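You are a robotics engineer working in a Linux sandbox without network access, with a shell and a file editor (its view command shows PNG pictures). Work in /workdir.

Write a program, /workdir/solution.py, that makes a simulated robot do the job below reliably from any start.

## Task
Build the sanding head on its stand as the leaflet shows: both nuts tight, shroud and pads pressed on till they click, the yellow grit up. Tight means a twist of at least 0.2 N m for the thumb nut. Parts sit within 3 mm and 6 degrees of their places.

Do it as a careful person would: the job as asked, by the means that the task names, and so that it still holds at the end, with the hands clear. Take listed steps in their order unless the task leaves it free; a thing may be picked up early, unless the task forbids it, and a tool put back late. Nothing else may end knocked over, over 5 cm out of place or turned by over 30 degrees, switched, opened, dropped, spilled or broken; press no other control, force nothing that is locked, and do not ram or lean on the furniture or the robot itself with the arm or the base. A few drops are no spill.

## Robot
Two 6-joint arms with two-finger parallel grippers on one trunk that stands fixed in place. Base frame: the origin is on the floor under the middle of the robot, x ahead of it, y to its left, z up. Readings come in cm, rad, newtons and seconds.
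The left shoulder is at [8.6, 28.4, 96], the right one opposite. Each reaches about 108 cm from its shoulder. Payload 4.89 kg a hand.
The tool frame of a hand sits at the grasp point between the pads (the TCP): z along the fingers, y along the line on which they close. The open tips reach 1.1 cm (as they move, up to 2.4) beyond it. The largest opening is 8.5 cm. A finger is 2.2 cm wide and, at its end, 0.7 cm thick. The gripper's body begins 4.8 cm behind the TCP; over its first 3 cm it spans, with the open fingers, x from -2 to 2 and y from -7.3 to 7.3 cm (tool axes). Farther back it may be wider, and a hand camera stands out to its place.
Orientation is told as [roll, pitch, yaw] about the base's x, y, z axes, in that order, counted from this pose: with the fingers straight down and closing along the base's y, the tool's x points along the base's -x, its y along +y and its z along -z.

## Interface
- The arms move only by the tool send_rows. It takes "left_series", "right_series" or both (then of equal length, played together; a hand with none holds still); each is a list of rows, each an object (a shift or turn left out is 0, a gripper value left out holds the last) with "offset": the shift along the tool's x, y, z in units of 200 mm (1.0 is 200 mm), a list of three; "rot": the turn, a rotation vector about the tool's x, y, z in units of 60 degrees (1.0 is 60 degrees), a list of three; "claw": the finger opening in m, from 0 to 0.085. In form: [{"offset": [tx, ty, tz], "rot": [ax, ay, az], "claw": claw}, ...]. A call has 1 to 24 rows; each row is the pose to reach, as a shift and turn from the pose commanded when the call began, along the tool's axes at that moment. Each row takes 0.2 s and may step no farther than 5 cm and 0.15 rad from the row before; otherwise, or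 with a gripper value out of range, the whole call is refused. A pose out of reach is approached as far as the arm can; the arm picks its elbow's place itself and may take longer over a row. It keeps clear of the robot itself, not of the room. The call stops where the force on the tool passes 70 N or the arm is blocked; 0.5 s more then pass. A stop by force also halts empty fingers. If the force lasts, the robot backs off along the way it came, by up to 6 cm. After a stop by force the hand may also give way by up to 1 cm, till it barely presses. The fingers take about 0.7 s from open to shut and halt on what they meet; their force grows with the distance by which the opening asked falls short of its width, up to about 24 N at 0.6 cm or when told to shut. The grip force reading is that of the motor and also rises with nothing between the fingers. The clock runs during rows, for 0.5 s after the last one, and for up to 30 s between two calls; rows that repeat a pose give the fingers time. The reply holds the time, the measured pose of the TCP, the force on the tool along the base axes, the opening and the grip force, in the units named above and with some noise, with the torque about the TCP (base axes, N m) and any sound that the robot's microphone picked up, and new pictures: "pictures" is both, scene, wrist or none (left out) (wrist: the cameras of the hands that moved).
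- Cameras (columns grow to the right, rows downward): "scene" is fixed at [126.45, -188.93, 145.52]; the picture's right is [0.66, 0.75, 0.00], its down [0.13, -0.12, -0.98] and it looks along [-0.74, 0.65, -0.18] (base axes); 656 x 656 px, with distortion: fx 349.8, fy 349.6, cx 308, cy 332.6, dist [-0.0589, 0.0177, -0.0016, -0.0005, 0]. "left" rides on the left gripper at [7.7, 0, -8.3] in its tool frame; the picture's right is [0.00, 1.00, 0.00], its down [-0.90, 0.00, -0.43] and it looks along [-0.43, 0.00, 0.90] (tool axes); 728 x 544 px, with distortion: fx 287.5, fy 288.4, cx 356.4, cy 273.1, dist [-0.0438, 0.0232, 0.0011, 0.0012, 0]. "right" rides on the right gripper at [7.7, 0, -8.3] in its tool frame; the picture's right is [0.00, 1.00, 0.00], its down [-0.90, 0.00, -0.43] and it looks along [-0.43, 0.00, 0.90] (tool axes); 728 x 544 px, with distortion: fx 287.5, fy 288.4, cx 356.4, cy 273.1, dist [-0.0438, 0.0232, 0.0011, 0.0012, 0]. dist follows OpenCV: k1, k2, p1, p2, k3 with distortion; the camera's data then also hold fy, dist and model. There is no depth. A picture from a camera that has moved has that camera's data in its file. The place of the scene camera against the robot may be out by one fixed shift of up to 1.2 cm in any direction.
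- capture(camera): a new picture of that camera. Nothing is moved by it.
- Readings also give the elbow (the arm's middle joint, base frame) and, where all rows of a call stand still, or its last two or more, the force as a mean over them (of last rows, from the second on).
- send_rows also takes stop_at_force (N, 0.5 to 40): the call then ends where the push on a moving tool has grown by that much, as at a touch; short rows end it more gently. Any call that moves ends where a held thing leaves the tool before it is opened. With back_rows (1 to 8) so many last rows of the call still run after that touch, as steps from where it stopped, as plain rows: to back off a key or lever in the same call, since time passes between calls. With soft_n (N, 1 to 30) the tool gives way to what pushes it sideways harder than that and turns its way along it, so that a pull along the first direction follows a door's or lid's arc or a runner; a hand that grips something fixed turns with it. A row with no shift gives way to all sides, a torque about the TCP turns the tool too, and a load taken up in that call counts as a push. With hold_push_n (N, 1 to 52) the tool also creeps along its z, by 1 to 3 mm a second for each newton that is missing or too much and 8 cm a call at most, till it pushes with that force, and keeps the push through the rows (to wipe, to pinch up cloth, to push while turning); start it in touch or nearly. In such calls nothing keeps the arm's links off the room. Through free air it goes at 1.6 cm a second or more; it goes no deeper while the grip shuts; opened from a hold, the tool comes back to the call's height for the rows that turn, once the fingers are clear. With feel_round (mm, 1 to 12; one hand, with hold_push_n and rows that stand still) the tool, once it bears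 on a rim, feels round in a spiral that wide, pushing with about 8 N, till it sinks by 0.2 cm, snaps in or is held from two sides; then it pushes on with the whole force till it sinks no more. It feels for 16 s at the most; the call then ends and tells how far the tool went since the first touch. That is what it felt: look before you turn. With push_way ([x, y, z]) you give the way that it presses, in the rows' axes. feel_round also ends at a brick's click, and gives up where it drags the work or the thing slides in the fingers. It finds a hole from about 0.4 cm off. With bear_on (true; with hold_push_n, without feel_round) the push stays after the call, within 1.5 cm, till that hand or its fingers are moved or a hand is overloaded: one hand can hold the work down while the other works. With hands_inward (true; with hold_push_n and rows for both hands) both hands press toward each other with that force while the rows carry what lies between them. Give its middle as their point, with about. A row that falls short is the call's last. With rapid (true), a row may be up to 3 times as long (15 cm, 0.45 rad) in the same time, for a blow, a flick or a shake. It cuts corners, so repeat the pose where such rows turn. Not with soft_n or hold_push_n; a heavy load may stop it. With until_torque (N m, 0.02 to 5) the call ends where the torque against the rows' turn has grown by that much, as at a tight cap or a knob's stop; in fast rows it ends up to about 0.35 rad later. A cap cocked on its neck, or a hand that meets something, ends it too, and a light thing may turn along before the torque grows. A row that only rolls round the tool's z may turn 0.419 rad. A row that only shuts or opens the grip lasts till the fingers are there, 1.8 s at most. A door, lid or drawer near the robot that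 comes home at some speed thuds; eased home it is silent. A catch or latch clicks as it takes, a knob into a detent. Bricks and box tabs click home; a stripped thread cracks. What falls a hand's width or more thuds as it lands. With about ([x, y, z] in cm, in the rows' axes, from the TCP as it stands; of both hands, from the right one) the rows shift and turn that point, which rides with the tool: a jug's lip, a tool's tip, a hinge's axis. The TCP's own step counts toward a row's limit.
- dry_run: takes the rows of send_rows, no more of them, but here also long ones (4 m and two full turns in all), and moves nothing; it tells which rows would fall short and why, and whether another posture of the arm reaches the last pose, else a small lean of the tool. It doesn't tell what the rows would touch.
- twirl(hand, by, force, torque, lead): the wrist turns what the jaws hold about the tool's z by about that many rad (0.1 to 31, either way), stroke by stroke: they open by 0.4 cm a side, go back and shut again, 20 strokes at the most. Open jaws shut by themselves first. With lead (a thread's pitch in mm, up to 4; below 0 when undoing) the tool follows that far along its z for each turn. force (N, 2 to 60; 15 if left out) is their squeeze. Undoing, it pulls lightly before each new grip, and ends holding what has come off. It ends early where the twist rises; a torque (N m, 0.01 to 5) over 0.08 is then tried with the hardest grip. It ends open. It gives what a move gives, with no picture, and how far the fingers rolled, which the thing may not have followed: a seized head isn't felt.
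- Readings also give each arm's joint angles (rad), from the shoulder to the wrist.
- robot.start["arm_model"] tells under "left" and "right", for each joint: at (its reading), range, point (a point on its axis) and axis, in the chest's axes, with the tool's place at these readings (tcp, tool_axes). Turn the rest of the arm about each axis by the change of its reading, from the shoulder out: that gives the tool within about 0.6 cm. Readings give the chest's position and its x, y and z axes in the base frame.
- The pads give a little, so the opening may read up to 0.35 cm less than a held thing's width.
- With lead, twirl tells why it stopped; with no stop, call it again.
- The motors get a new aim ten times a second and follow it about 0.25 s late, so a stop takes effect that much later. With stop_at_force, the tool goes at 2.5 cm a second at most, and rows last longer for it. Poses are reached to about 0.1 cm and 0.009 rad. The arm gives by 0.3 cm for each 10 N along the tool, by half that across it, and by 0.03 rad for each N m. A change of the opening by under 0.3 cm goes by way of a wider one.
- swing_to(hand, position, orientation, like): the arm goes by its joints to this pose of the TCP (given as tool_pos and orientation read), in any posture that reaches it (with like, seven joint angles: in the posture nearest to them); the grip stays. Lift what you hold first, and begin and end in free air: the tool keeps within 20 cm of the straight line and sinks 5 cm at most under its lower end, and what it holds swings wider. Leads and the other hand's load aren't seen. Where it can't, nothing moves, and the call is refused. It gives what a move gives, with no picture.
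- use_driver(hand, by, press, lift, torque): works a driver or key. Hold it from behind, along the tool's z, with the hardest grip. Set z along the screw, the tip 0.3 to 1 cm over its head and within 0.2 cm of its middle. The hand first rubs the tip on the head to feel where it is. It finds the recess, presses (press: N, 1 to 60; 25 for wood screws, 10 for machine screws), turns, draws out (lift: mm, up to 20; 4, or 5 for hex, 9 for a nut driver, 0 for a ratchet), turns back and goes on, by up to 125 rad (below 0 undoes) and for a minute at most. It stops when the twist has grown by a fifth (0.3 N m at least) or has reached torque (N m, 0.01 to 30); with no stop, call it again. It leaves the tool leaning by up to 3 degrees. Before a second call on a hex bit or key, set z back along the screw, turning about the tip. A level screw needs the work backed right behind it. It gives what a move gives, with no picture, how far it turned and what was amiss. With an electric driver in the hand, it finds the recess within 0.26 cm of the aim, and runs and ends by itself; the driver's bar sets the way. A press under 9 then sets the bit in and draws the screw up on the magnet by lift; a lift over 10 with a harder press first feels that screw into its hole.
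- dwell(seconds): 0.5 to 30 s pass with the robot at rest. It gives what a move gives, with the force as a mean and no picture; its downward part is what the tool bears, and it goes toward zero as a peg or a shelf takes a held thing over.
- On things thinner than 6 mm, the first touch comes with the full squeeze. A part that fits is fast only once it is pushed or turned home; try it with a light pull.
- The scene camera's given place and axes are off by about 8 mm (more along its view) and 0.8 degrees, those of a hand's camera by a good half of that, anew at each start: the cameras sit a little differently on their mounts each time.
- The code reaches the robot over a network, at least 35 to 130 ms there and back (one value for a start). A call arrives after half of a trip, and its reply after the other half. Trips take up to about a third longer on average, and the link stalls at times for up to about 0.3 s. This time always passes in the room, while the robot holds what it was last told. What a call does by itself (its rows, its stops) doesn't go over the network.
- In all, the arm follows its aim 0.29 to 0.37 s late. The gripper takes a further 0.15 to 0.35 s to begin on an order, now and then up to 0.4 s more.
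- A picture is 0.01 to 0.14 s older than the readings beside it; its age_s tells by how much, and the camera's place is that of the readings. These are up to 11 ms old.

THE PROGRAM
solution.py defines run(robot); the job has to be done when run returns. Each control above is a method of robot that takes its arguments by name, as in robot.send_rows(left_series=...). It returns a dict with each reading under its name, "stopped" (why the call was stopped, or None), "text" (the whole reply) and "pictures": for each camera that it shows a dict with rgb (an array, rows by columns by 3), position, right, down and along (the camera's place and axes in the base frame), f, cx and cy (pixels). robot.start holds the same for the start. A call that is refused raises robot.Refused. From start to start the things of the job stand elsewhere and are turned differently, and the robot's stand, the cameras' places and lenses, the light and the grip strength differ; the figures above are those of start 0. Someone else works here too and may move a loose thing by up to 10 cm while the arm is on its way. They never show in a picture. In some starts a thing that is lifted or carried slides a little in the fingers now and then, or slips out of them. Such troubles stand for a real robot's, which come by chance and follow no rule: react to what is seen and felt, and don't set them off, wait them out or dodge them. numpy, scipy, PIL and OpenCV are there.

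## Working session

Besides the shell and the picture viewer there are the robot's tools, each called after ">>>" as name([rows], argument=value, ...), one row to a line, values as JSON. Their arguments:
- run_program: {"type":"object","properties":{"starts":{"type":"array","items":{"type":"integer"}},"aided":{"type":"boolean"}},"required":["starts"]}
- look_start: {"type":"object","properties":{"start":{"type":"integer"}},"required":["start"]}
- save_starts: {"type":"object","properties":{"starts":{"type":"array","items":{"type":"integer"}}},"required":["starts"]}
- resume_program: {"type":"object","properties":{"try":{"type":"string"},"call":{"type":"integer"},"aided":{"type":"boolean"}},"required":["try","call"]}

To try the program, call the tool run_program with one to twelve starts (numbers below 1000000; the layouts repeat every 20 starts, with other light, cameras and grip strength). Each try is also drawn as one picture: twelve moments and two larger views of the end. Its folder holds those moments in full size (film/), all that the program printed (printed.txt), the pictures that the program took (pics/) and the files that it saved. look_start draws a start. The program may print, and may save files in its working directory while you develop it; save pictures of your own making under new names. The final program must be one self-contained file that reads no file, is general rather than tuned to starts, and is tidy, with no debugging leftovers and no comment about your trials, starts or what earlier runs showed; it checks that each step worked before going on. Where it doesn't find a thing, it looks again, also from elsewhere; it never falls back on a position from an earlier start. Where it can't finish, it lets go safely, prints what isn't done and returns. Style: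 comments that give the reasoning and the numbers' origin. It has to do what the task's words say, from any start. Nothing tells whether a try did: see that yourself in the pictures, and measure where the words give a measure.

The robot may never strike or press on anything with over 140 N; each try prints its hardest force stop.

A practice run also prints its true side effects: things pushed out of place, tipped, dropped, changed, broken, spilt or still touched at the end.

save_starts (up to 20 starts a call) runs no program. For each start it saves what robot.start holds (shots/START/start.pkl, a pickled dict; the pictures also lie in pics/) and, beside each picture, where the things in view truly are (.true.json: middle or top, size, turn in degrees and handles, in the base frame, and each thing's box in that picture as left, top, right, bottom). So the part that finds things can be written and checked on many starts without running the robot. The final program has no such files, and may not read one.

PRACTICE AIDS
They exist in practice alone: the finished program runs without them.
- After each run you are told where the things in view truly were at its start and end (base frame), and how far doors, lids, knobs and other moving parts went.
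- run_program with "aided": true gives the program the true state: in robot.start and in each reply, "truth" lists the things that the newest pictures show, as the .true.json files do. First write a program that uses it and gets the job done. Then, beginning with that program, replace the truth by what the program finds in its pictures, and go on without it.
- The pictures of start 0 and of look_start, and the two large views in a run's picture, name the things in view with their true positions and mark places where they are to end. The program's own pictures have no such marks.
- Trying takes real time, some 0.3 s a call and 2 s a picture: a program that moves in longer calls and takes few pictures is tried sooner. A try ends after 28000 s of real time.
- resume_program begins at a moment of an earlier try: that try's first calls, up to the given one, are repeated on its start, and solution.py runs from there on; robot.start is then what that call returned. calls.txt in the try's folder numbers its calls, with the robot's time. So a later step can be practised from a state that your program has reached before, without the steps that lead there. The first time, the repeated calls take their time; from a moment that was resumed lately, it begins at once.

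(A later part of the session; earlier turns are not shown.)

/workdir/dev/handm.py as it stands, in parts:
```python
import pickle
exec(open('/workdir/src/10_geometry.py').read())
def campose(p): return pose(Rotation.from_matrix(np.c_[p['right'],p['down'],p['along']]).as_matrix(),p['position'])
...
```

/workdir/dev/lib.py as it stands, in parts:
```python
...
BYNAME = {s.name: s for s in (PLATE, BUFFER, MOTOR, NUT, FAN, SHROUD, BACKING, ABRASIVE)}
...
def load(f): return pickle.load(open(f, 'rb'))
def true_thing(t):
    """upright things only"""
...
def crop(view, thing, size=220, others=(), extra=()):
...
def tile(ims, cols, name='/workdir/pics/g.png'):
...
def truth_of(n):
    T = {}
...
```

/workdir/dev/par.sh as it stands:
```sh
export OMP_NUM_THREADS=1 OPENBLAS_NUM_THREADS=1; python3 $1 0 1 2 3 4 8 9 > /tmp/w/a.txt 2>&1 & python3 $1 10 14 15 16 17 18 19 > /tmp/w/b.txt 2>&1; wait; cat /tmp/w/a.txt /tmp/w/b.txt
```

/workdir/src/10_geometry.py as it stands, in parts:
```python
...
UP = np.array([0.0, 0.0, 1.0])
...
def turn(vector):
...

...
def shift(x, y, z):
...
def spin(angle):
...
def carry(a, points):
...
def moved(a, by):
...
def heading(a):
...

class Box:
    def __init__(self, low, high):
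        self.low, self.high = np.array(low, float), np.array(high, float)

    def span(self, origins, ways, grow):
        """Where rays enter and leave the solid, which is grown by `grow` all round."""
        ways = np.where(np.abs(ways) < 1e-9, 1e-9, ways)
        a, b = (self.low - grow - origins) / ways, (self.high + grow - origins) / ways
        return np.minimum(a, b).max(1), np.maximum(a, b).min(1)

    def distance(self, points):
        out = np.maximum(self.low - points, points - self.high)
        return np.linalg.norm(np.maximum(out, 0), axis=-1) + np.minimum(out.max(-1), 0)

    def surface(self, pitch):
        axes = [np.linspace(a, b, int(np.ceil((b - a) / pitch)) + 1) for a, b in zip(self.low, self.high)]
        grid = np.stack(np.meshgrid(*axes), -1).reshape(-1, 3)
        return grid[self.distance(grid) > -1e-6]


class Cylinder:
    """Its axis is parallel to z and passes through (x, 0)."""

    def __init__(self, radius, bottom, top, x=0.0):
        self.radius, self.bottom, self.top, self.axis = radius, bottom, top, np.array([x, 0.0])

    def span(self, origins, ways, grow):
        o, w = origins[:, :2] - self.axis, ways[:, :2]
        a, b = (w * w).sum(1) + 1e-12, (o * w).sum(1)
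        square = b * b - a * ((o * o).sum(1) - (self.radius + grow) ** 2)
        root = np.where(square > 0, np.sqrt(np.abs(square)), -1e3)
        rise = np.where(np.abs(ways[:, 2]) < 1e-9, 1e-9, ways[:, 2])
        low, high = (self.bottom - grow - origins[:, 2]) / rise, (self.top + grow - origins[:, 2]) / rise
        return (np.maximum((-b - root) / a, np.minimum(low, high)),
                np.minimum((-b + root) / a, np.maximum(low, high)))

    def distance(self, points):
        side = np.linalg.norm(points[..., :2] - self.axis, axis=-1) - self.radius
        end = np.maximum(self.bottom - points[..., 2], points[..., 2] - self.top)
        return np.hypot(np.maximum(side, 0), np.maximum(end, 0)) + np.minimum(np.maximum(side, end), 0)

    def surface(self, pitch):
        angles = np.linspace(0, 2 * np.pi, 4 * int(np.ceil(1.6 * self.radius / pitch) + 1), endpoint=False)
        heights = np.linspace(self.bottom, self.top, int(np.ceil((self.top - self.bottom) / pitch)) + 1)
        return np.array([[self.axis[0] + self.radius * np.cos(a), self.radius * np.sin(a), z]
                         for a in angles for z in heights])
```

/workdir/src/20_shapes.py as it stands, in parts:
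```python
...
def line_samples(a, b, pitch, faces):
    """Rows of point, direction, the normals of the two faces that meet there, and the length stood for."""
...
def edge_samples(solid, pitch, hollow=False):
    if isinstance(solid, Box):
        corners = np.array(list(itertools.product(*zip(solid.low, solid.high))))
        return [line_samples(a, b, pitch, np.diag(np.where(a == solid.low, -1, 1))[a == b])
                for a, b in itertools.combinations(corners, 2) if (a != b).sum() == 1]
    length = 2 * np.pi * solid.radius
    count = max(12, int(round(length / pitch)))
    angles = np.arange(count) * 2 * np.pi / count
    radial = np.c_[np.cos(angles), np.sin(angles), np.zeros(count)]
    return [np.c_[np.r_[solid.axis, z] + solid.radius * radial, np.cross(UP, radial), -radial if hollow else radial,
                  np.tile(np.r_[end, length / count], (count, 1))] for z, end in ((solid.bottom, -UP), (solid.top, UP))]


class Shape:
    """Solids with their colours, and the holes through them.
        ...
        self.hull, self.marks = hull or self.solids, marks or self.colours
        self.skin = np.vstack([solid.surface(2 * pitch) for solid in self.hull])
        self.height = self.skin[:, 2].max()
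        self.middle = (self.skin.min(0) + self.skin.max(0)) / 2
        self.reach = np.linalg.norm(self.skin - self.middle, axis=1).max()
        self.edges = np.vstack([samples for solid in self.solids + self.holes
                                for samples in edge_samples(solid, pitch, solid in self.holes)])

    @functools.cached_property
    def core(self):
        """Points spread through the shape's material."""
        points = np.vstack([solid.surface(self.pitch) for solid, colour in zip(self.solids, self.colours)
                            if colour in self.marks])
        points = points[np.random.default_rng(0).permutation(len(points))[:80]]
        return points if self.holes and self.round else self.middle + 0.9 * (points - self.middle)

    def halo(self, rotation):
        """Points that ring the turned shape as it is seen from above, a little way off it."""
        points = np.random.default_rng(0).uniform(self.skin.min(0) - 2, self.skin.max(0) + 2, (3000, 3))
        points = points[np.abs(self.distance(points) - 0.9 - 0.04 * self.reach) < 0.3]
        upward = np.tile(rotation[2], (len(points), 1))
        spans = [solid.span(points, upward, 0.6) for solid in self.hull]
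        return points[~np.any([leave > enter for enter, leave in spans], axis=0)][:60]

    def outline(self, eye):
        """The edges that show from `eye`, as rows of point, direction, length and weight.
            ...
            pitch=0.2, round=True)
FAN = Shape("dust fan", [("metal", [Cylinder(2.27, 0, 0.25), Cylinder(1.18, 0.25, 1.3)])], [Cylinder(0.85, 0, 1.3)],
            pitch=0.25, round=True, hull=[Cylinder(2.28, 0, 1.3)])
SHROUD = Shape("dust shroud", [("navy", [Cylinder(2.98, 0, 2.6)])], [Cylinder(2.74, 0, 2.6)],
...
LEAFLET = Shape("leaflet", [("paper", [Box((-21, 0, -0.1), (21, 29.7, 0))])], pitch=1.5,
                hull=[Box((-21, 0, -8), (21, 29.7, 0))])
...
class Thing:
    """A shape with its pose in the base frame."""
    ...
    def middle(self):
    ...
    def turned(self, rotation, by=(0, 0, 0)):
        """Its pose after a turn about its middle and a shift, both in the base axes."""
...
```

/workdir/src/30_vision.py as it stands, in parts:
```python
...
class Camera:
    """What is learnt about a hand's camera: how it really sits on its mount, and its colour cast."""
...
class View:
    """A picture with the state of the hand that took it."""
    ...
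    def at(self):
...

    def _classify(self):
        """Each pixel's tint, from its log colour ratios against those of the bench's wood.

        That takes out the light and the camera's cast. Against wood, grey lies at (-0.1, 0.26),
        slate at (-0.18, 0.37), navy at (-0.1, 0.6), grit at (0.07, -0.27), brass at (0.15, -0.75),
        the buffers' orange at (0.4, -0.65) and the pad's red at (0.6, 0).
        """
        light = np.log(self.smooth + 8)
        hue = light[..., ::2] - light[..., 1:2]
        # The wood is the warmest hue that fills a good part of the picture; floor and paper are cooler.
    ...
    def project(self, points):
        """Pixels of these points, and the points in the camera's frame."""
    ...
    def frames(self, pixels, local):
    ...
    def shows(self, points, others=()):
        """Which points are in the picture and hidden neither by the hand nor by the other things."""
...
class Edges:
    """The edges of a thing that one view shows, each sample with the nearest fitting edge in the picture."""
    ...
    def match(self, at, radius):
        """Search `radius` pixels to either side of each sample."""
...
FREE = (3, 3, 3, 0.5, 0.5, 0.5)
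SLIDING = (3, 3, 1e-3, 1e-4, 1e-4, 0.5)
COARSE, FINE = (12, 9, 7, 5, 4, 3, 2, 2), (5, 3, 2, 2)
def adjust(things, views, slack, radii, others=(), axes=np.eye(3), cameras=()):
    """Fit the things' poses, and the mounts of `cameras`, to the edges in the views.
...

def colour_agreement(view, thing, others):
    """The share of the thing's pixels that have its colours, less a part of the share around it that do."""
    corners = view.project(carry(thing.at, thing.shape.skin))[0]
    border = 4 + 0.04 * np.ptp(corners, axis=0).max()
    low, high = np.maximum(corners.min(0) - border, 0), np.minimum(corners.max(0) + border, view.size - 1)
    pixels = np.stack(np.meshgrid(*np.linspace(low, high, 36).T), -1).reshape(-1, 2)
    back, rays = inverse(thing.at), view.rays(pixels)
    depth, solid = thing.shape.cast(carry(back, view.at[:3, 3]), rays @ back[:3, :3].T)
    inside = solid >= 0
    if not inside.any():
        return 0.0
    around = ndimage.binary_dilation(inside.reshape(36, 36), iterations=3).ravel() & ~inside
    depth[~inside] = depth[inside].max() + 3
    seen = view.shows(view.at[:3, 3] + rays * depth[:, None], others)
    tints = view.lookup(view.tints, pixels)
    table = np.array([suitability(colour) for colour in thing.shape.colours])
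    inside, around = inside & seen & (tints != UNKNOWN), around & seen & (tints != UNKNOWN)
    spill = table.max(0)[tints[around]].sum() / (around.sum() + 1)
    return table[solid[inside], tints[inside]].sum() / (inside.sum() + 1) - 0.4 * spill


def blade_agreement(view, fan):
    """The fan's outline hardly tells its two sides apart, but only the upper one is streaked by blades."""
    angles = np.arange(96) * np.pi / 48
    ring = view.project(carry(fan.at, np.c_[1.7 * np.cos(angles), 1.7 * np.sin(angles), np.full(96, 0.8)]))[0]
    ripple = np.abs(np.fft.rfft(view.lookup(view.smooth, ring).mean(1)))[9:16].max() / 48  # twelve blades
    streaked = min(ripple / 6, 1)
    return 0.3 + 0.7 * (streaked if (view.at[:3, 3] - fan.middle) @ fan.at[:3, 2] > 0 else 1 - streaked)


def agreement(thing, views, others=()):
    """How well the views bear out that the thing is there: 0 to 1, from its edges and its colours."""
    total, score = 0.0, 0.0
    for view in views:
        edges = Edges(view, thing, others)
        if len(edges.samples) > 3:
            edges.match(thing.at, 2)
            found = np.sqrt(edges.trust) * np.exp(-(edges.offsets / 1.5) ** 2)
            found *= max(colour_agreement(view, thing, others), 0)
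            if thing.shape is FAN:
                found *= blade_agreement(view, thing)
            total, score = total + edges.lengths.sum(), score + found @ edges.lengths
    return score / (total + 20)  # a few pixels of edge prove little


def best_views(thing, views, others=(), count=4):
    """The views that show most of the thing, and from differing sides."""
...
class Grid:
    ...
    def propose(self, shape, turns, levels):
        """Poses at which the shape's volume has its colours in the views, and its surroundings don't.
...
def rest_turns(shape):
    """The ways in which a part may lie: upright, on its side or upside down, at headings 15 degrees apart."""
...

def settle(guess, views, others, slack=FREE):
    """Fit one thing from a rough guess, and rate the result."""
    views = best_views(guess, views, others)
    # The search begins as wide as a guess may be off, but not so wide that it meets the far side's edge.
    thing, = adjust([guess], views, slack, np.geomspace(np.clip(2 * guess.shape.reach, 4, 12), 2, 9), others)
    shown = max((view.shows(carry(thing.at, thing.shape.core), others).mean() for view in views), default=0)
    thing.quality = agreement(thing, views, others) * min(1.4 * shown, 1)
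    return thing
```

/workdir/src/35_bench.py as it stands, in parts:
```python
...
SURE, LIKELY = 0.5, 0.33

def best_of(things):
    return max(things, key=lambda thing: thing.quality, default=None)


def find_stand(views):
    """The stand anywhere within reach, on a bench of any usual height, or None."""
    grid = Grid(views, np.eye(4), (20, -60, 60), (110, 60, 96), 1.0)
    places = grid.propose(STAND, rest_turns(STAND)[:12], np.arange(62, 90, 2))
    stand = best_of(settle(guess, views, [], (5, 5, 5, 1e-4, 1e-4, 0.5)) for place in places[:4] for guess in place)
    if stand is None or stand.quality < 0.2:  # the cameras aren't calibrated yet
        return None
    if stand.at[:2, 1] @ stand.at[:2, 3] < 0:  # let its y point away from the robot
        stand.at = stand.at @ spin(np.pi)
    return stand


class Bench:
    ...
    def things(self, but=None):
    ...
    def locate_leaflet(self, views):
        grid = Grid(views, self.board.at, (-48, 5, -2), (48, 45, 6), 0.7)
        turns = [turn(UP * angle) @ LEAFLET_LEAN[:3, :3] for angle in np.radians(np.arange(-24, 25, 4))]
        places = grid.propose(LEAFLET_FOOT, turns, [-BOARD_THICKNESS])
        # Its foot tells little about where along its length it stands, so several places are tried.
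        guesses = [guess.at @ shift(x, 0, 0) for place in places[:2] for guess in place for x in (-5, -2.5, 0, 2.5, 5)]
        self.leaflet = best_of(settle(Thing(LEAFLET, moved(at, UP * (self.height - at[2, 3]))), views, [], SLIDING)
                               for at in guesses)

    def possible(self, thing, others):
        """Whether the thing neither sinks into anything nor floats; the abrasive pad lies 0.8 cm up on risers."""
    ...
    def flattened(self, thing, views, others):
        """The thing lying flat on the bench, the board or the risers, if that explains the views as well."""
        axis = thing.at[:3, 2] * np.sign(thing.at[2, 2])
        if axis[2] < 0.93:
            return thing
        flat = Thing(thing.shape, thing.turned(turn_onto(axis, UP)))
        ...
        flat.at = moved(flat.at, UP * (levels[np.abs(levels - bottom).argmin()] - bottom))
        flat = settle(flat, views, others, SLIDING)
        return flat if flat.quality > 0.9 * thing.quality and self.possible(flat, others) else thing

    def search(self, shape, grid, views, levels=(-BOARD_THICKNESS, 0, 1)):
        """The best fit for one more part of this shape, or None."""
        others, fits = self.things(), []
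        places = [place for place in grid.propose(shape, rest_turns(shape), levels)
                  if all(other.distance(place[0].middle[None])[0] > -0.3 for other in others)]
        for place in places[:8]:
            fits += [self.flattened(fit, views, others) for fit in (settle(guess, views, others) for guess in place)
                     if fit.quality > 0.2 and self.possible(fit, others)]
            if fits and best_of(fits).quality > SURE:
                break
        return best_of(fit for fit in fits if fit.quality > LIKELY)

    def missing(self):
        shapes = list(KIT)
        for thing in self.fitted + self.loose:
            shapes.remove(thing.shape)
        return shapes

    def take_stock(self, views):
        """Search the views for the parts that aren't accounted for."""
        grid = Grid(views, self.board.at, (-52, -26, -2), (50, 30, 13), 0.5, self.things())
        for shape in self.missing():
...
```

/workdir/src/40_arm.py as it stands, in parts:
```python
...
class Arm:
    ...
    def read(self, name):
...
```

```bash
cd /workdir; ls runs/003_start6 runs/005_start6 runs/006_start6 runs/007_start6 runs/008_start6 runs/009_start6 | tr '\n' ' '; cat > /tmp/w/f.py <<'EOF'
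exec(open('/workdir/dev/lib.py').read())
ims=[]
for f in sorted(glob.glob('runs/003_start6/*.pkl'))+sorted(glob.glob('runs/009_start6/fan*.pkl')):
    v=load(f)
    if 'pic' not in v: continue
    ts=[t for t in v.get('truth') or [] if t['name']=='dust fan']
    if not ts: continue
    V=View(Camera(),v['pic'],v['tool'],v['gap']); q,l=V.project(np.array([ts[0]['centre']],float))
    if l[0,2]<22 and V.frames(q,l)[0]:
        r=3.4*287/l[0,2]; ims.append(cv2.resize(cv2.getRectSubPix(np.ascontiguousarray(v['pic']['rgb'][:,:,::-1]),(int(2*r),int(2*r)),tuple(map(float,q[0]))),(330,330),interpolation=cv2.INTER_CUBIC)); print(f,l[0,2])
tile(ims[:12],4)
EOF
python3 /tmp/w/f.py
```

```text
runs/003_start6: abr0.pkl abr1.pkl abr2.pkl back0.pkl back1.pkl back2.pkl buf0.pkl buf1.pkl buf2.pkl calls.txt fan0.pkl fan1.pkl fan2.pkl film film.png motor0.pkl motor1.pkl motor2.pkl nut0.pkl nut1.pkl nut2.pkl pics plate0.pkl plate1.pkl plate2.pkl printed.txt shroud0.pkl shroud1.pkl shroud2.pkl solution.py stand0.pkl stand1.pkl stand2.pkl  runs/005_start6: buf0_above.pkl buf0_after.pkl buf0_grip.pkl buf0_held.pkl buf0_in.pkl buf0_pre.pkl buf1_above.pkl buf1_after.pkl buf1_grip.pkl buf1_held.pkl buf1_in.pkl buf1_pre.pkl calls.txt film film.png motor_above.pkl motor_after.pkl motor_grip.pkl motor_held.pkl motor_in.pkl motor_pre.pkl nut0_above.pkl nut0_grip.pkl nut0_held.pkl nut0_in.pkl nut0_pre.pkl nut0_turned.pkl pics plate_above.pkl plate_after.pkl plate_grip.pkl plate_held.pkl plate_in.pkl plate_pre.pkl printed.txt solution.py  runs/006_start6: buf0_above.pkl buf0_after.pkl buf0_grip.pkl buf0_held.pkl buf0_in.pkl buf0_pre.pkl buf1_above.pkl buf1_after.pkl buf1_grip.pkl buf1_held.pkl buf1_in.pkl buf1_pre.pkl calls.txt film film.png motor_above.pkl motor_after.pkl motor_grip.pkl motor_held.pkl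 motor_in.pkl motor_pre.pkl nut0_above.pkl nut0_grip.pkl nut0_held.pkl nut0_in.pkl nut0_pre.pkl pics plate_above.pkl plate_after.pkl plate_grip.pkl plate_held.pkl plate_in.pkl plate_pre.pkl printed.txt solution.py  runs/007_start6: a0.pkl a1.pkl a2.pkl b0.pkl b1.pkl b2.pkl calls.txt film film.png pics printed.txt solution.py  runs/008_start6: b0.pkl c0.pkl c1.pkl calls.txt done0.pkl film film.png nut1_above.pkl nut1_grip.pkl nut1_held.pkl nut1_in.pkl nut1_pre.pkl pics printed.txt solution.py  runs/009_start6: abr_above.pkl abr_after.pkl abr_grip.pkl abr_held.pkl abr_in.pkl abr_p.pkl abr_pre.pkl back_above.pkl back_after.pkl back_grip.pkl back_held.pkl back_in.pkl back_p.pkl back_pre.pkl calls.txt done0.pkl done1.pkl fan_above.pkl fan_after.pkl fan_grip.pkl fan_held.pkl fan_in.pkl fan_pre.pkl film film.png pics printed.txt s.pkl shroud_above.pkl shroud_after.pkl shroud_grip.pkl shroud_held.pkl shroud_in.pkl shroud_p.pkl shroud_pre.pkl solution.py Traceback (most recent call last):
  File "/tmp/w/f.py", line 8, in <module>
    V=View(Camera(),v['pic'],v['tool'],v['gap']); q,l=V.project(np.array([ts[0]['centre']],float))
                             ~^^^^^^^^
KeyError: 'tool'
```

View /workdir/pics/g.png

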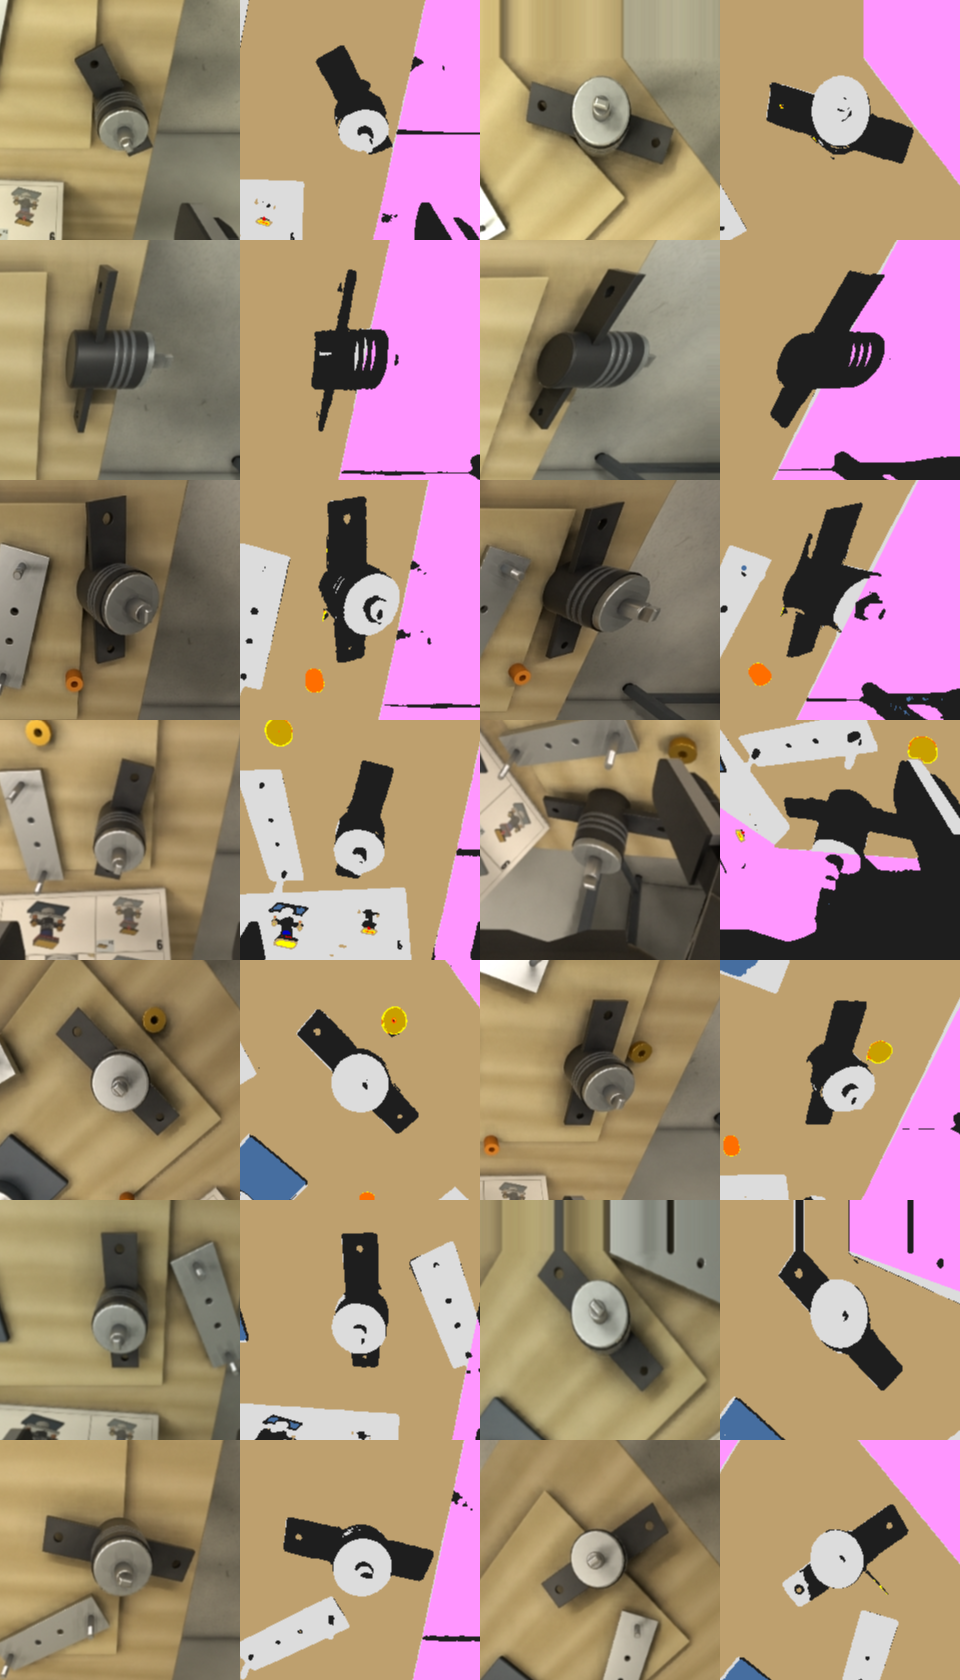

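```bash
cd /workdir; cat > /tmp/w/f.py <<'EOF'
exec(open('/workdir/dev/lib.py').read())
ims=[]
for f in sorted(glob.glob('runs/003_start6/fan*.pkl'))+sorted(glob.glob('runs/009_start6/fan*.pkl')):
    v=load(f); print(f,v.keys())
    pic=v['pic']
    ts=[t for t in v.get('truth') or [] if t['name']=='dust fan'] or [t for t in truth_of(6) if t['name']=='dust fan']
    V=View(Camera(),pic,v.get('tool',np.eye(4)),v.get('gap',8)); q,l=V.project(np.array([ts[0]['centre']],float))
    if l[0,2]<22 and V.frames(q,l)[0]:
        r=3.6*287/l[0,2]; ims.append(cv2.resize(cv2.getRectSubPix(np.ascontiguousarray(v['pic']['rgb'][:,:,::-1]),(int(2*r),int(2*r)),tuple(map(float,q[0]))),(330,330),interpolation=cv2.INTER_CUBIC)); print(f,l[0,2])
tile(ims[:12],3)
EOF
python3 /tmp/w/f.py | tail -3
```

```text
runs/009_start6/fan_in.pkl 12.316601013260879
runs/009_start6/fan_pre.pkl dict_keys(['pic', 'tool', 'gap', 'truth'])
runs/009_start6/fan_pre.pkl 18.67462767721652
```

View /workdir/pics/g.png

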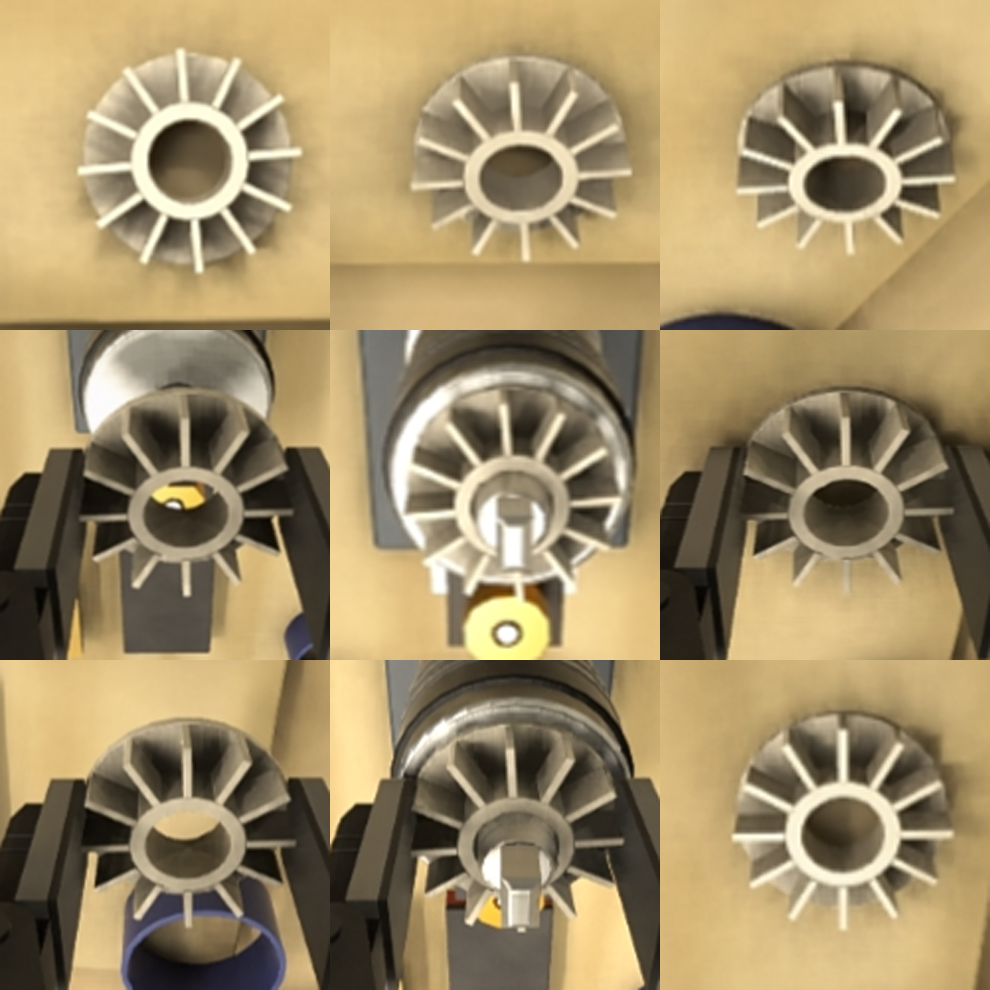

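```bash
cd /workdir; python3 - <<'EOF'
p='src/10_geometry.py'; s=open(p).read()
a=s.index('class Box:'); b=s.index('class Cylinder:')
s=s[:a]+'''class Box:
    """It lies between two corners, in axes that are turned about z by `angle`."""

    def __init__(self, low, high, angle=0.0):
        self.low, self.high, self.axes = np.array(low, float), np.array(high, float), turn(UP * angle)

    def span(self, origins, ways, grow):
        """Where rays enter and leave the solid, which is grown by `grow` all round."""
        origins, ways = origins @ self.axes, ways @ self.axes
        ways = np.where(np.abs(ways) < 1e-9, 1e-9, ways)
        a, b = (self.low - grow - origins) / ways, (self.high + grow - origins) / ways
        return np.minimum(a, b).max(1), np.maximum(a, b).min(1)

    def distance(self, points):
        out = np.abs(points @ self.axes - (self.low + self.high) / 2) - (self.high - self.low) / 2
        return np.linalg.norm(np.maximum(out, 0), axis=-1) + np.minimum(out.max(-1), 0)

    def surface(self, pitch):
        axes = [np.linspace(a, b, int(np.ceil((b - a) / pitch)) + 1) for a, b in zip(self.low, self.high)]
        grid = np.stack(np.meshgrid(*axes), -1).reshape(-1, 3) @ self.axes.T
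        return grid[self.distance(grid) > -1e-6]


'''+s[b:]
open(p,'w').write(s)
p='src/20_shapes.py'; s=open(p).read()
s=s.replace('''        return [line_samples(a, b, pitch, np.diag(np.where(a == solid.low, -1, 1))[a == b])
                for a, b in itertools.combinations(corners, 2) if (a != b).sum() == 1]''','''        return [line_samples(solid.axes @ a, solid.axes @ b, pitch, (solid.axes * np.where(a == solid.low, -1, 1)).T[a == b])
                for a, b in itertools.combinations(corners, 2) if (a != b).sum() == 1]''')
s=s.replace('''FAN = Shape("dust fan", [("metal", [Cylinder(2.27, 0, 0.25), Cylinder(1.18, 0.25, 1.3)])], [Cylinder(0.85, 0, 1.3)],
            pitch=0.25, round=True, hull=[Cylinder(2.28, 0, 1.3)])''','''BLADES = [Box((1.18, -0.08, 0.2), (2.27, 0.08, 1.3), angle) for angle in np.arange(12) * np.pi / 6]
FAN = Shape("dust fan", [("metal", [Cylinder(2.27, 0, 0.2), Cylinder(1.18, 0.2, 1.3), *BLADES])],
            [Cylinder(0.85, 0, 1.3)], pitch=0.35, round=True, hull=[Cylinder(2.28, 0, 1.3)])''')
open(p,'w').write(s)
p='src/30_vision.py'; s=open(p).read()
a=s.index('def blade_agreement'); b=s.index('def agreement')
s=s[:a]+s[b:]
s=s.replace('''            if thing.shape is FAN:
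                found *= blade_agreement(view, thing)
''','')
open(p,'w').write(s)
EOF
cat > /tmp/w/f.py <<'EOF'
exec(open('/workdir/dev/lib.py').read())
ims=[]; cam=Camera(); cam.correction=np.array([0.019,-0.201,0.474,0.002,0.002,0])
for f in sorted(glob.glob('runs/003_start6/fan*.pkl'))+['runs/009_start6/fan_pre.pkl']:
    v=load(f); pic=v['pic']
    t=[t for t in truth_of(6) if t['name']=='dust fan'][0]
    V=View(cam,pic,v.get('tool',np.eye(4)),v.get('gap',8)); T=true_thing(t); r=[]
    for a in (0,10,20):
        g=Thing(FAN,T.at@spin(np.radians(a))); g,=adjust([g],[V],SLIDING,(5,4,3,3,2,2,2)); g.quality=agreement(g,[V]); r.append(g); print(f,a,g.at[:3,3]-T.at[:3,3],round(np.degrees(heading(g.at))%30,1),round(g.quality,2))
    ims.append(crop(V,best_of(r),500))
tile(ims,2)
EOF
python3 /tmp/w/f.py
```

```text
runs/003_start6/fan0.pkl 0 [-0.045  0.004 -0.   ] 18.5 0.23
runs/003_start6/fan0.pkl 10 [-0.029  0.019 -0.   ] 29.0 0.24
runs/003_start6/fan0.pkl 20 [-0.004 -0.019 -0.   ] 7.6 0.24
runs/003_start6/fan1.pkl 0 [-0.031  0.079 -0.   ] 22.0 0.22
runs/003_start6/fan1.pkl 10 [-0.032  0.007  0.   ] 0.6 0.26
runs/003_start6/fan1.pkl 20 [-0.015 -0.017  0.   ] 8.2 0.24
runs/003_start6/fan2.pkl 0 [-0.037  0.099 -0.   ] 21.9 0.27
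runs/003_start6/fan2.pkl 10 [-0.042  0.106 -0.   ] 0.7 0.3
runs/003_start6/fan2.pkl 20 [-0.105  0.034 -0.   ] 6.0 0.28
runs/009_start6/fan_pre.pkl 0 [ 0.104  0.002 -0.   ] 23.1 0.29
runs/009_start6/fan_pre.pkl 10 [-0.018  0.106  0.   ] 1.7 0.32
runs/009_start6/fan_pre.pkl 20 [0.014 0.003 0.   ] 7.1 0.29
```

View /workdir/pics/g.png

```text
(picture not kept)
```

```bash
cd /workdir; python3 - <<'EOF'
p='src/30_vision.py'; s=open(p).read()
# orientation-binned edge strength
s=s.replace('''    def _classify(self):
''','''    @functools.cached_property
    def ridges(self):
        """The strength of edges, for normals in eight directions, less that of edges across them."""
        right, down = (cv2.Sobel(self.smooth, cv2.CV_32F, *order, scale=1 / 8) for order in ((1, 0), (0, 1)))
        slopes = np.array([np.linalg.norm(np.cos(a) * right + np.sin(a) * down, axis=2) for a in np.arange(8) * np.pi / 8])
        strength = np.sqrt(np.clip(slopes - np.roll(slopes, 4, axis=0), 0, 25) / 25)
        return np.array([255 * cv2.GaussianBlur(layer, (0, 0), 0.8) for layer in strength], np.uint8)

    def _classify(self):
''')
s=s.replace('''def colour_agreement(view''','''def scan(thing, views, spread, others=(), axes=np.eye(3), tries=1500):
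    """Search all round a rough pose for the one that lays the thing's edges best on those in the views.

    The edge fit alone would hang on the nearest edge. Poses are drawn within `spread`, and then
    ever more closely about the best of them.
    """
    random, seen = np.random.default_rng(0), []
    for view in views:
        edges = Edges(view, thing, others)
        if len(edges.samples) > 3:
            edges.match(thing.at, 2)
            picks = random.choice(len(edges.lengths), 90, p=edges.lengths / edges.lengths.sum())
            layers = np.rint(np.arctan2(*edges.normals[picks].T[::-1]) * 8 / np.pi).astype(int) % 8
            suits = 0.15 + cv2.dilate(edges.suits[view.tints], np.ones((5, 5)))
            seen.append((view, carry(thing.at, edges.samples[picks, :3]) - thing.middle, layers, suits))
    best = np.zeros((1, 6))
    for part in (1, 0.45, 0.2, 0.08):
        steps = np.vstack([best, best[random.integers(len(best), size=tries)]
                           + part * random.uniform(-1, 1, (tries, 6)) * spread])
        turns = Rotation.from_rotvec(steps[:, 3:] @ axes.T).as_matrix()
        scores = np.zeros(len(steps))
        for view, arms, layers, suits in seen:
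            points = arms @ turns.transpose(0, 2, 1) + (thing.middle + steps[:, :3] @ axes.T)[:, None]
            pixels = np.clip(np.rint(view.project(points.reshape(-1, 3))[0]), 0, view.size - 1).astype(int)
            columns, rows = pixels.T.reshape(2, len(steps), -1)
            scores += (view.ridges[layers, rows, columns] * suits[rows, columns]).sum(1)
        best = steps[np.argsort(-scores, kind="stable")[:20]]
    return Thing(thing.shape, thing.turned(turn(axes @ best[0, 3:]), axes @ best[0, :3]))


def colour_agreement(view''')
a=s.index('def settle(')
s=s[:a]+'''def rated(thing, views, others):
    shown = max((view.shows(carry(thing.at, thing.shape.core), others).mean() for view in views), default=0)
    thing.quality = agreement(thing, views, others) * min(1.4 * shown, 1)
    return thing


def settle(guess, views, others, slack=FREE):
    """Fit one thing from a guess, and rate the result."""
    # The search begins as wide as a guess may be off, but not so wide that it meets the far side's edge.
    thing, = adjust([guess], views, slack, np.geomspace(np.clip(1.5 * guess.shape.reach, 3, 10), 2, 7), others)
    return rated(thing, views, others)


def recognise(guess, views, others, spread=(1, 1, 0.8, 0.3, 0.3, 0.27), slack=FREE):
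    """Fit one thing from a rough guess: directly, and by way of a scan."""
    views = best_views(guess, views, others, 3)
    scanned, = adjust([scan(guess, views, spread, others)], views, slack, FINE, others)
    return best_of([settle(guess, views, others, slack), rated(scanned, views, others)])
'''
s=s.replace('''def rated(thing''','''def best_of(things):
    return max(things, key=lambda thing: thing.quality, default=None)


def rated(thing''')
open(p,'w').write(s)
p='src/35_bench.py'; s=open(p).read()
s=s.replace('''def best_of(things):
    return max(things, key=lambda thing: thing.quality, default=None)


''','')
s=s.replace('''        guesses = [guess.at @ shift(x, 0, 0) for place in places[:2] for guess in place for x in (-5, -2.5, 0, 2.5, 5)]
        self.leaflet = best_of(settle(Thing(LEAFLET, moved(at, UP * (self.height - at[2, 3]))), views, [], SLIDING)
                               for at in guesses)''','''        guesses = [guess.at @ shift(x, 0, 0) for place in places[:2] for guess in place for x in (-4, 0, 4)]
        self.leaflet = best_of(recognise(Thing(LEAFLET, moved(at, UP * (self.height - at[2, 3]))), views, [],
                                         (3, 3, 0, 0, 0, 0.08), SLIDING) for at in guesses)''')
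s=s.replace("flat = settle(flat, views, others, SLIDING)","flat = recognise(flat, views, others, (0.5, 0.5, 0, 0, 0, 0.27), SLIDING)")
a=s.index('        others, fits = self.things(), []'); b=s.index('    def missing')
s=s[:a]+'''        others, fits = self.things(), []
        places = [place for place in grid.propose(shape, rest_turns(shape), levels)
                  if all(other.distance(place[0].middle[None])[0] > -0.3 for other in others)]
        guesses = []
        for place in places[:25]:
            shown = best_views(place[0], views, others, 2)
            for guess in place:
                guess.quality = sum(colour_agreement(view, guess, others) for view in shown)
            guesses += place
        for guess in sorted(guesses, key=lambda guess: -guess.quality)[:12]:
            # A sure fit ends the search, but the other ways up at its place still get their turn.
            if not fits or best_of(fits).quality < SURE or best_of(fits).distance(guess.middle[None])[0] < 0.5:
                fit = recognise(guess, views, others)
                if fit.quality > 0.2 and self.possible(fit, others):
                    fits.append(fit)
        fits = [self.flattened(fit, views, others) for fit in sorted(fits, key=lambda fit: -fit.quality)[:2]]
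        return best_of(fit for fit in fits if fit.quality > LIKELY)

'''+s[b:]
open(p,'w').write(s)
EOF
sed -i 's/best_of(settle(guess, views, \[\], (5, 5, 5, 1e-4, 1e-4, 0.5))/best_of(settle(guess, views, [], (5, 5, 5, 1e-4, 1e-4, 0.5))/' src/35_bench.py
cat > /tmp/w/f.py <<'EOF'
exec(open('/workdir/dev/lib.py').read())
ims=[]; cam=Camera()
for f in sorted(glob.glob('runs/003_start6/fan*.pkl'))+['runs/009_start6/fan_pre.pkl']:
    v=load(f); pic=v['pic']; cam.correction=np.array([-0.594,-0.075,0.373,-0.006,0.008,0.005])
    t=[t for t in truth_of(6) if t['name']=='dust fan'][0]
    V=View(cam,pic,v.get('tool',np.eye(4)),v.get('gap',8)); T=true_thing(t); r=[]
    for a in (0,10,20):
        t0=time.time(); g=Thing(FAN,moved(T.at,[.3,-.4,0])@spin(np.radians(a))); g=recognise(g,[V],[],(1,1,0,0,0,.27),SLIDING); r.append(g); print(f,a,g.at[:3,3]-T.at[:3,3],round(np.degrees(heading(g.at))%30,1),round(g.quality,2),'%.2f'%(time.time()-t0))
    ims.append(crop(V,best_of(r),400))
tile(ims,2)
EOF
OMP_NUM_THREADS=1 python3 /tmp/w/f.py; python3 - <<'EOF'
exec(open('/workdir/dev/lib.py').read())
for n in range(20): print(n,[(t['name'].split()[-1] if 'pad' not in t['name'] else t['name'][:4],t['tilt']) for t in truth_of(n) if t['tilt']>1 and t['name'] in BYNAME])
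EOF
```

```text
runs/003_start6/fan0.pkl 0 [-0.074 -0.043 -0.   ] 19.4 0.81 0.24
runs/003_start6/fan0.pkl 10 [-0.074 -0.043 -0.   ] 19.4 0.81 0.06
runs/003_start6/fan0.pkl 20 [-0.074 -0.043 -0.   ] 19.4 0.82 0.08
runs/003_start6/fan1.pkl 0 [-0.102 -0.032 -0.   ] 19.3 0.77 0.20
runs/003_start6/fan1.pkl 10 [-0.102 -0.032 -0.   ] 19.3 0.76 0.07
runs/003_start6/fan1.pkl 20 [-0.102 -0.031 -0.   ] 19.4 0.77 0.06
runs/003_start6/fan2.pkl 0 [-0.057 -0.035 -0.   ] 19.3 0.66 0.16
runs/003_start6/fan2.pkl 10 [-0.058 -0.035 -0.   ] 19.3 0.66 0.06
runs/003_start6/fan2.pkl 20 [-0.058 -0.034 -0.   ] 19.3 0.66 0.06
runs/009_start6/fan_pre.pkl 0 [-0.058 -0.048 -0.   ] 19.3 0.69 0.19
runs/009_start6/fan_pre.pkl 10 [-0.058 -0.048 -0.   ] 19.3 0.69 0.07
runs/009_start6/fan_pre.pkl 20 [-0.062 -0.049 -0.   ] 19.3 0.7 0.07
0 [('shroud', 16)]
1 [('motor', 90)]
2 [('motor', 15)]
3 [('buffer', 90)]
4 [('plate', 14), ('shroud', 18), ('back', 9)]
5 [('motor', 14)]
6 []
7 [('shroud', 22)]
8 [('nut', 24), ('shroud', 15)]
9 [('buffer', 90), ('shroud', 14)]
10 [('motor', 90)]
11 [('motor', 13), ('nut', 26)]
12 []
13 [('motor', 16)]
14 [('back', 17)]
15 [('fan', 26), ('shroud', 14)]
16 [('motor', 14), ('nut', 56)]
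17 [('motor', 90), ('shroud', 15)]
18 [('motor', 90), ('nut', 22)]
19 [('shroud', 16)]
```

View /workdir/pics/g.png

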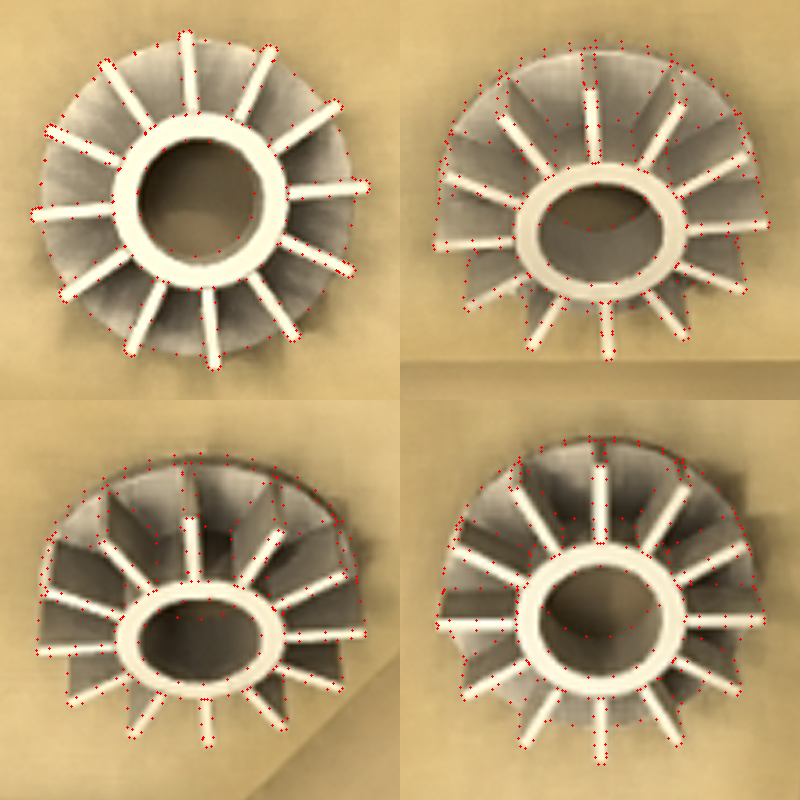

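```bash
cd /workdir; time bash dev/par.sh dev/t_parts.py
```

```text
0 leaf54 [[0.8, 0.3, -0.4]] abr78 shr60 buf82 buf81 nut53 nut35 mot65 pla66 bac88  MISSING fan 40s
1 leaf53 [[0.4, 0.4, -0.3]] abr88 shr58 buf77 buf81 nut53 nut48 mot56 pla63 bac80  MISSING fan 42s
2 leaf59 [[0.4, 0.6, -0.2]] abr87 shr56 buf79 buf83 nut73 nut68 mot69 pla72 bac90  MISSING fan 43s
3 leaf48 [[0.4, 0.4, 0.3]] abr81 shr54 buf75 buf60 nut73 nut69 mot69 pla63 bac54 BAD e0.1 t180/0  MISSING fan 39s
4 leaf58 [[0.7, 0.5, 0.1]] abr85 shr73 buf84 buf76 nut59 nut58 mot74 pla57 bac87  MISSING fan 37s
8 leaf53 [[0.4, 0.2, -0.1]] abr82 shr71 buf83 buf79 nut57 nut35 mot70 pla49 bac81  MISSING fan 40s
9 leaf48 [[0.4, 0.2, -0.2]] abr83 shr57 buf71 buf57 BAD e0.2 t84/90 nut53 nut45 mot70 pla69 bac78  MISSING fan 38s
10 leaf43 [[0.3, 0.4, -1.3]] abr86 shr45 buf66 BAD e0.3 t0/0 buf76 BAD e0.4 t0/0 nut65 nut68 mot59 pla64 bac78  MISSING fan 41s
14 leaf42 [[0.7, 0.3, 0.3]] abr81 shr49 buf77 buf81 nut54 nut50 mot68 pla65 bac85  MISSING fan 41s
15 leaf61 [[0.3, 0.6, -0.2]] abr80 shr71 buf82 buf80 nut74 nut52 mot67 pla65 bac85  MISSING fan 41s
16 leaf51 [[0.8, 0.4, -0.4]] abr75 shr60 buf73 buf80 nut75 nut41 BAD e0.2 t64/56 mot63 pla70 bac85  MISSING fan 39s
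17 leaf40 [[0.6, 0.6, 0.1]] abr77 shr71 buf75 buf68 nut60 nut56 mot49 pla64 bac81 fan74   36s
18 leaf57 [[0.7, 0.5, -0.6]] abr89 shr54 buf78 buf75 nut59 nut46 mot57 pla66 bac84  MISSING fan 39s
19 leaf56 [] abr86 shr53 buf82 buf71 nut70 nut66 mot67 pla79 bac77  MISSING fan 34s
real	4m43.502s
user	9m8.773s
sys	0m3.249s
```

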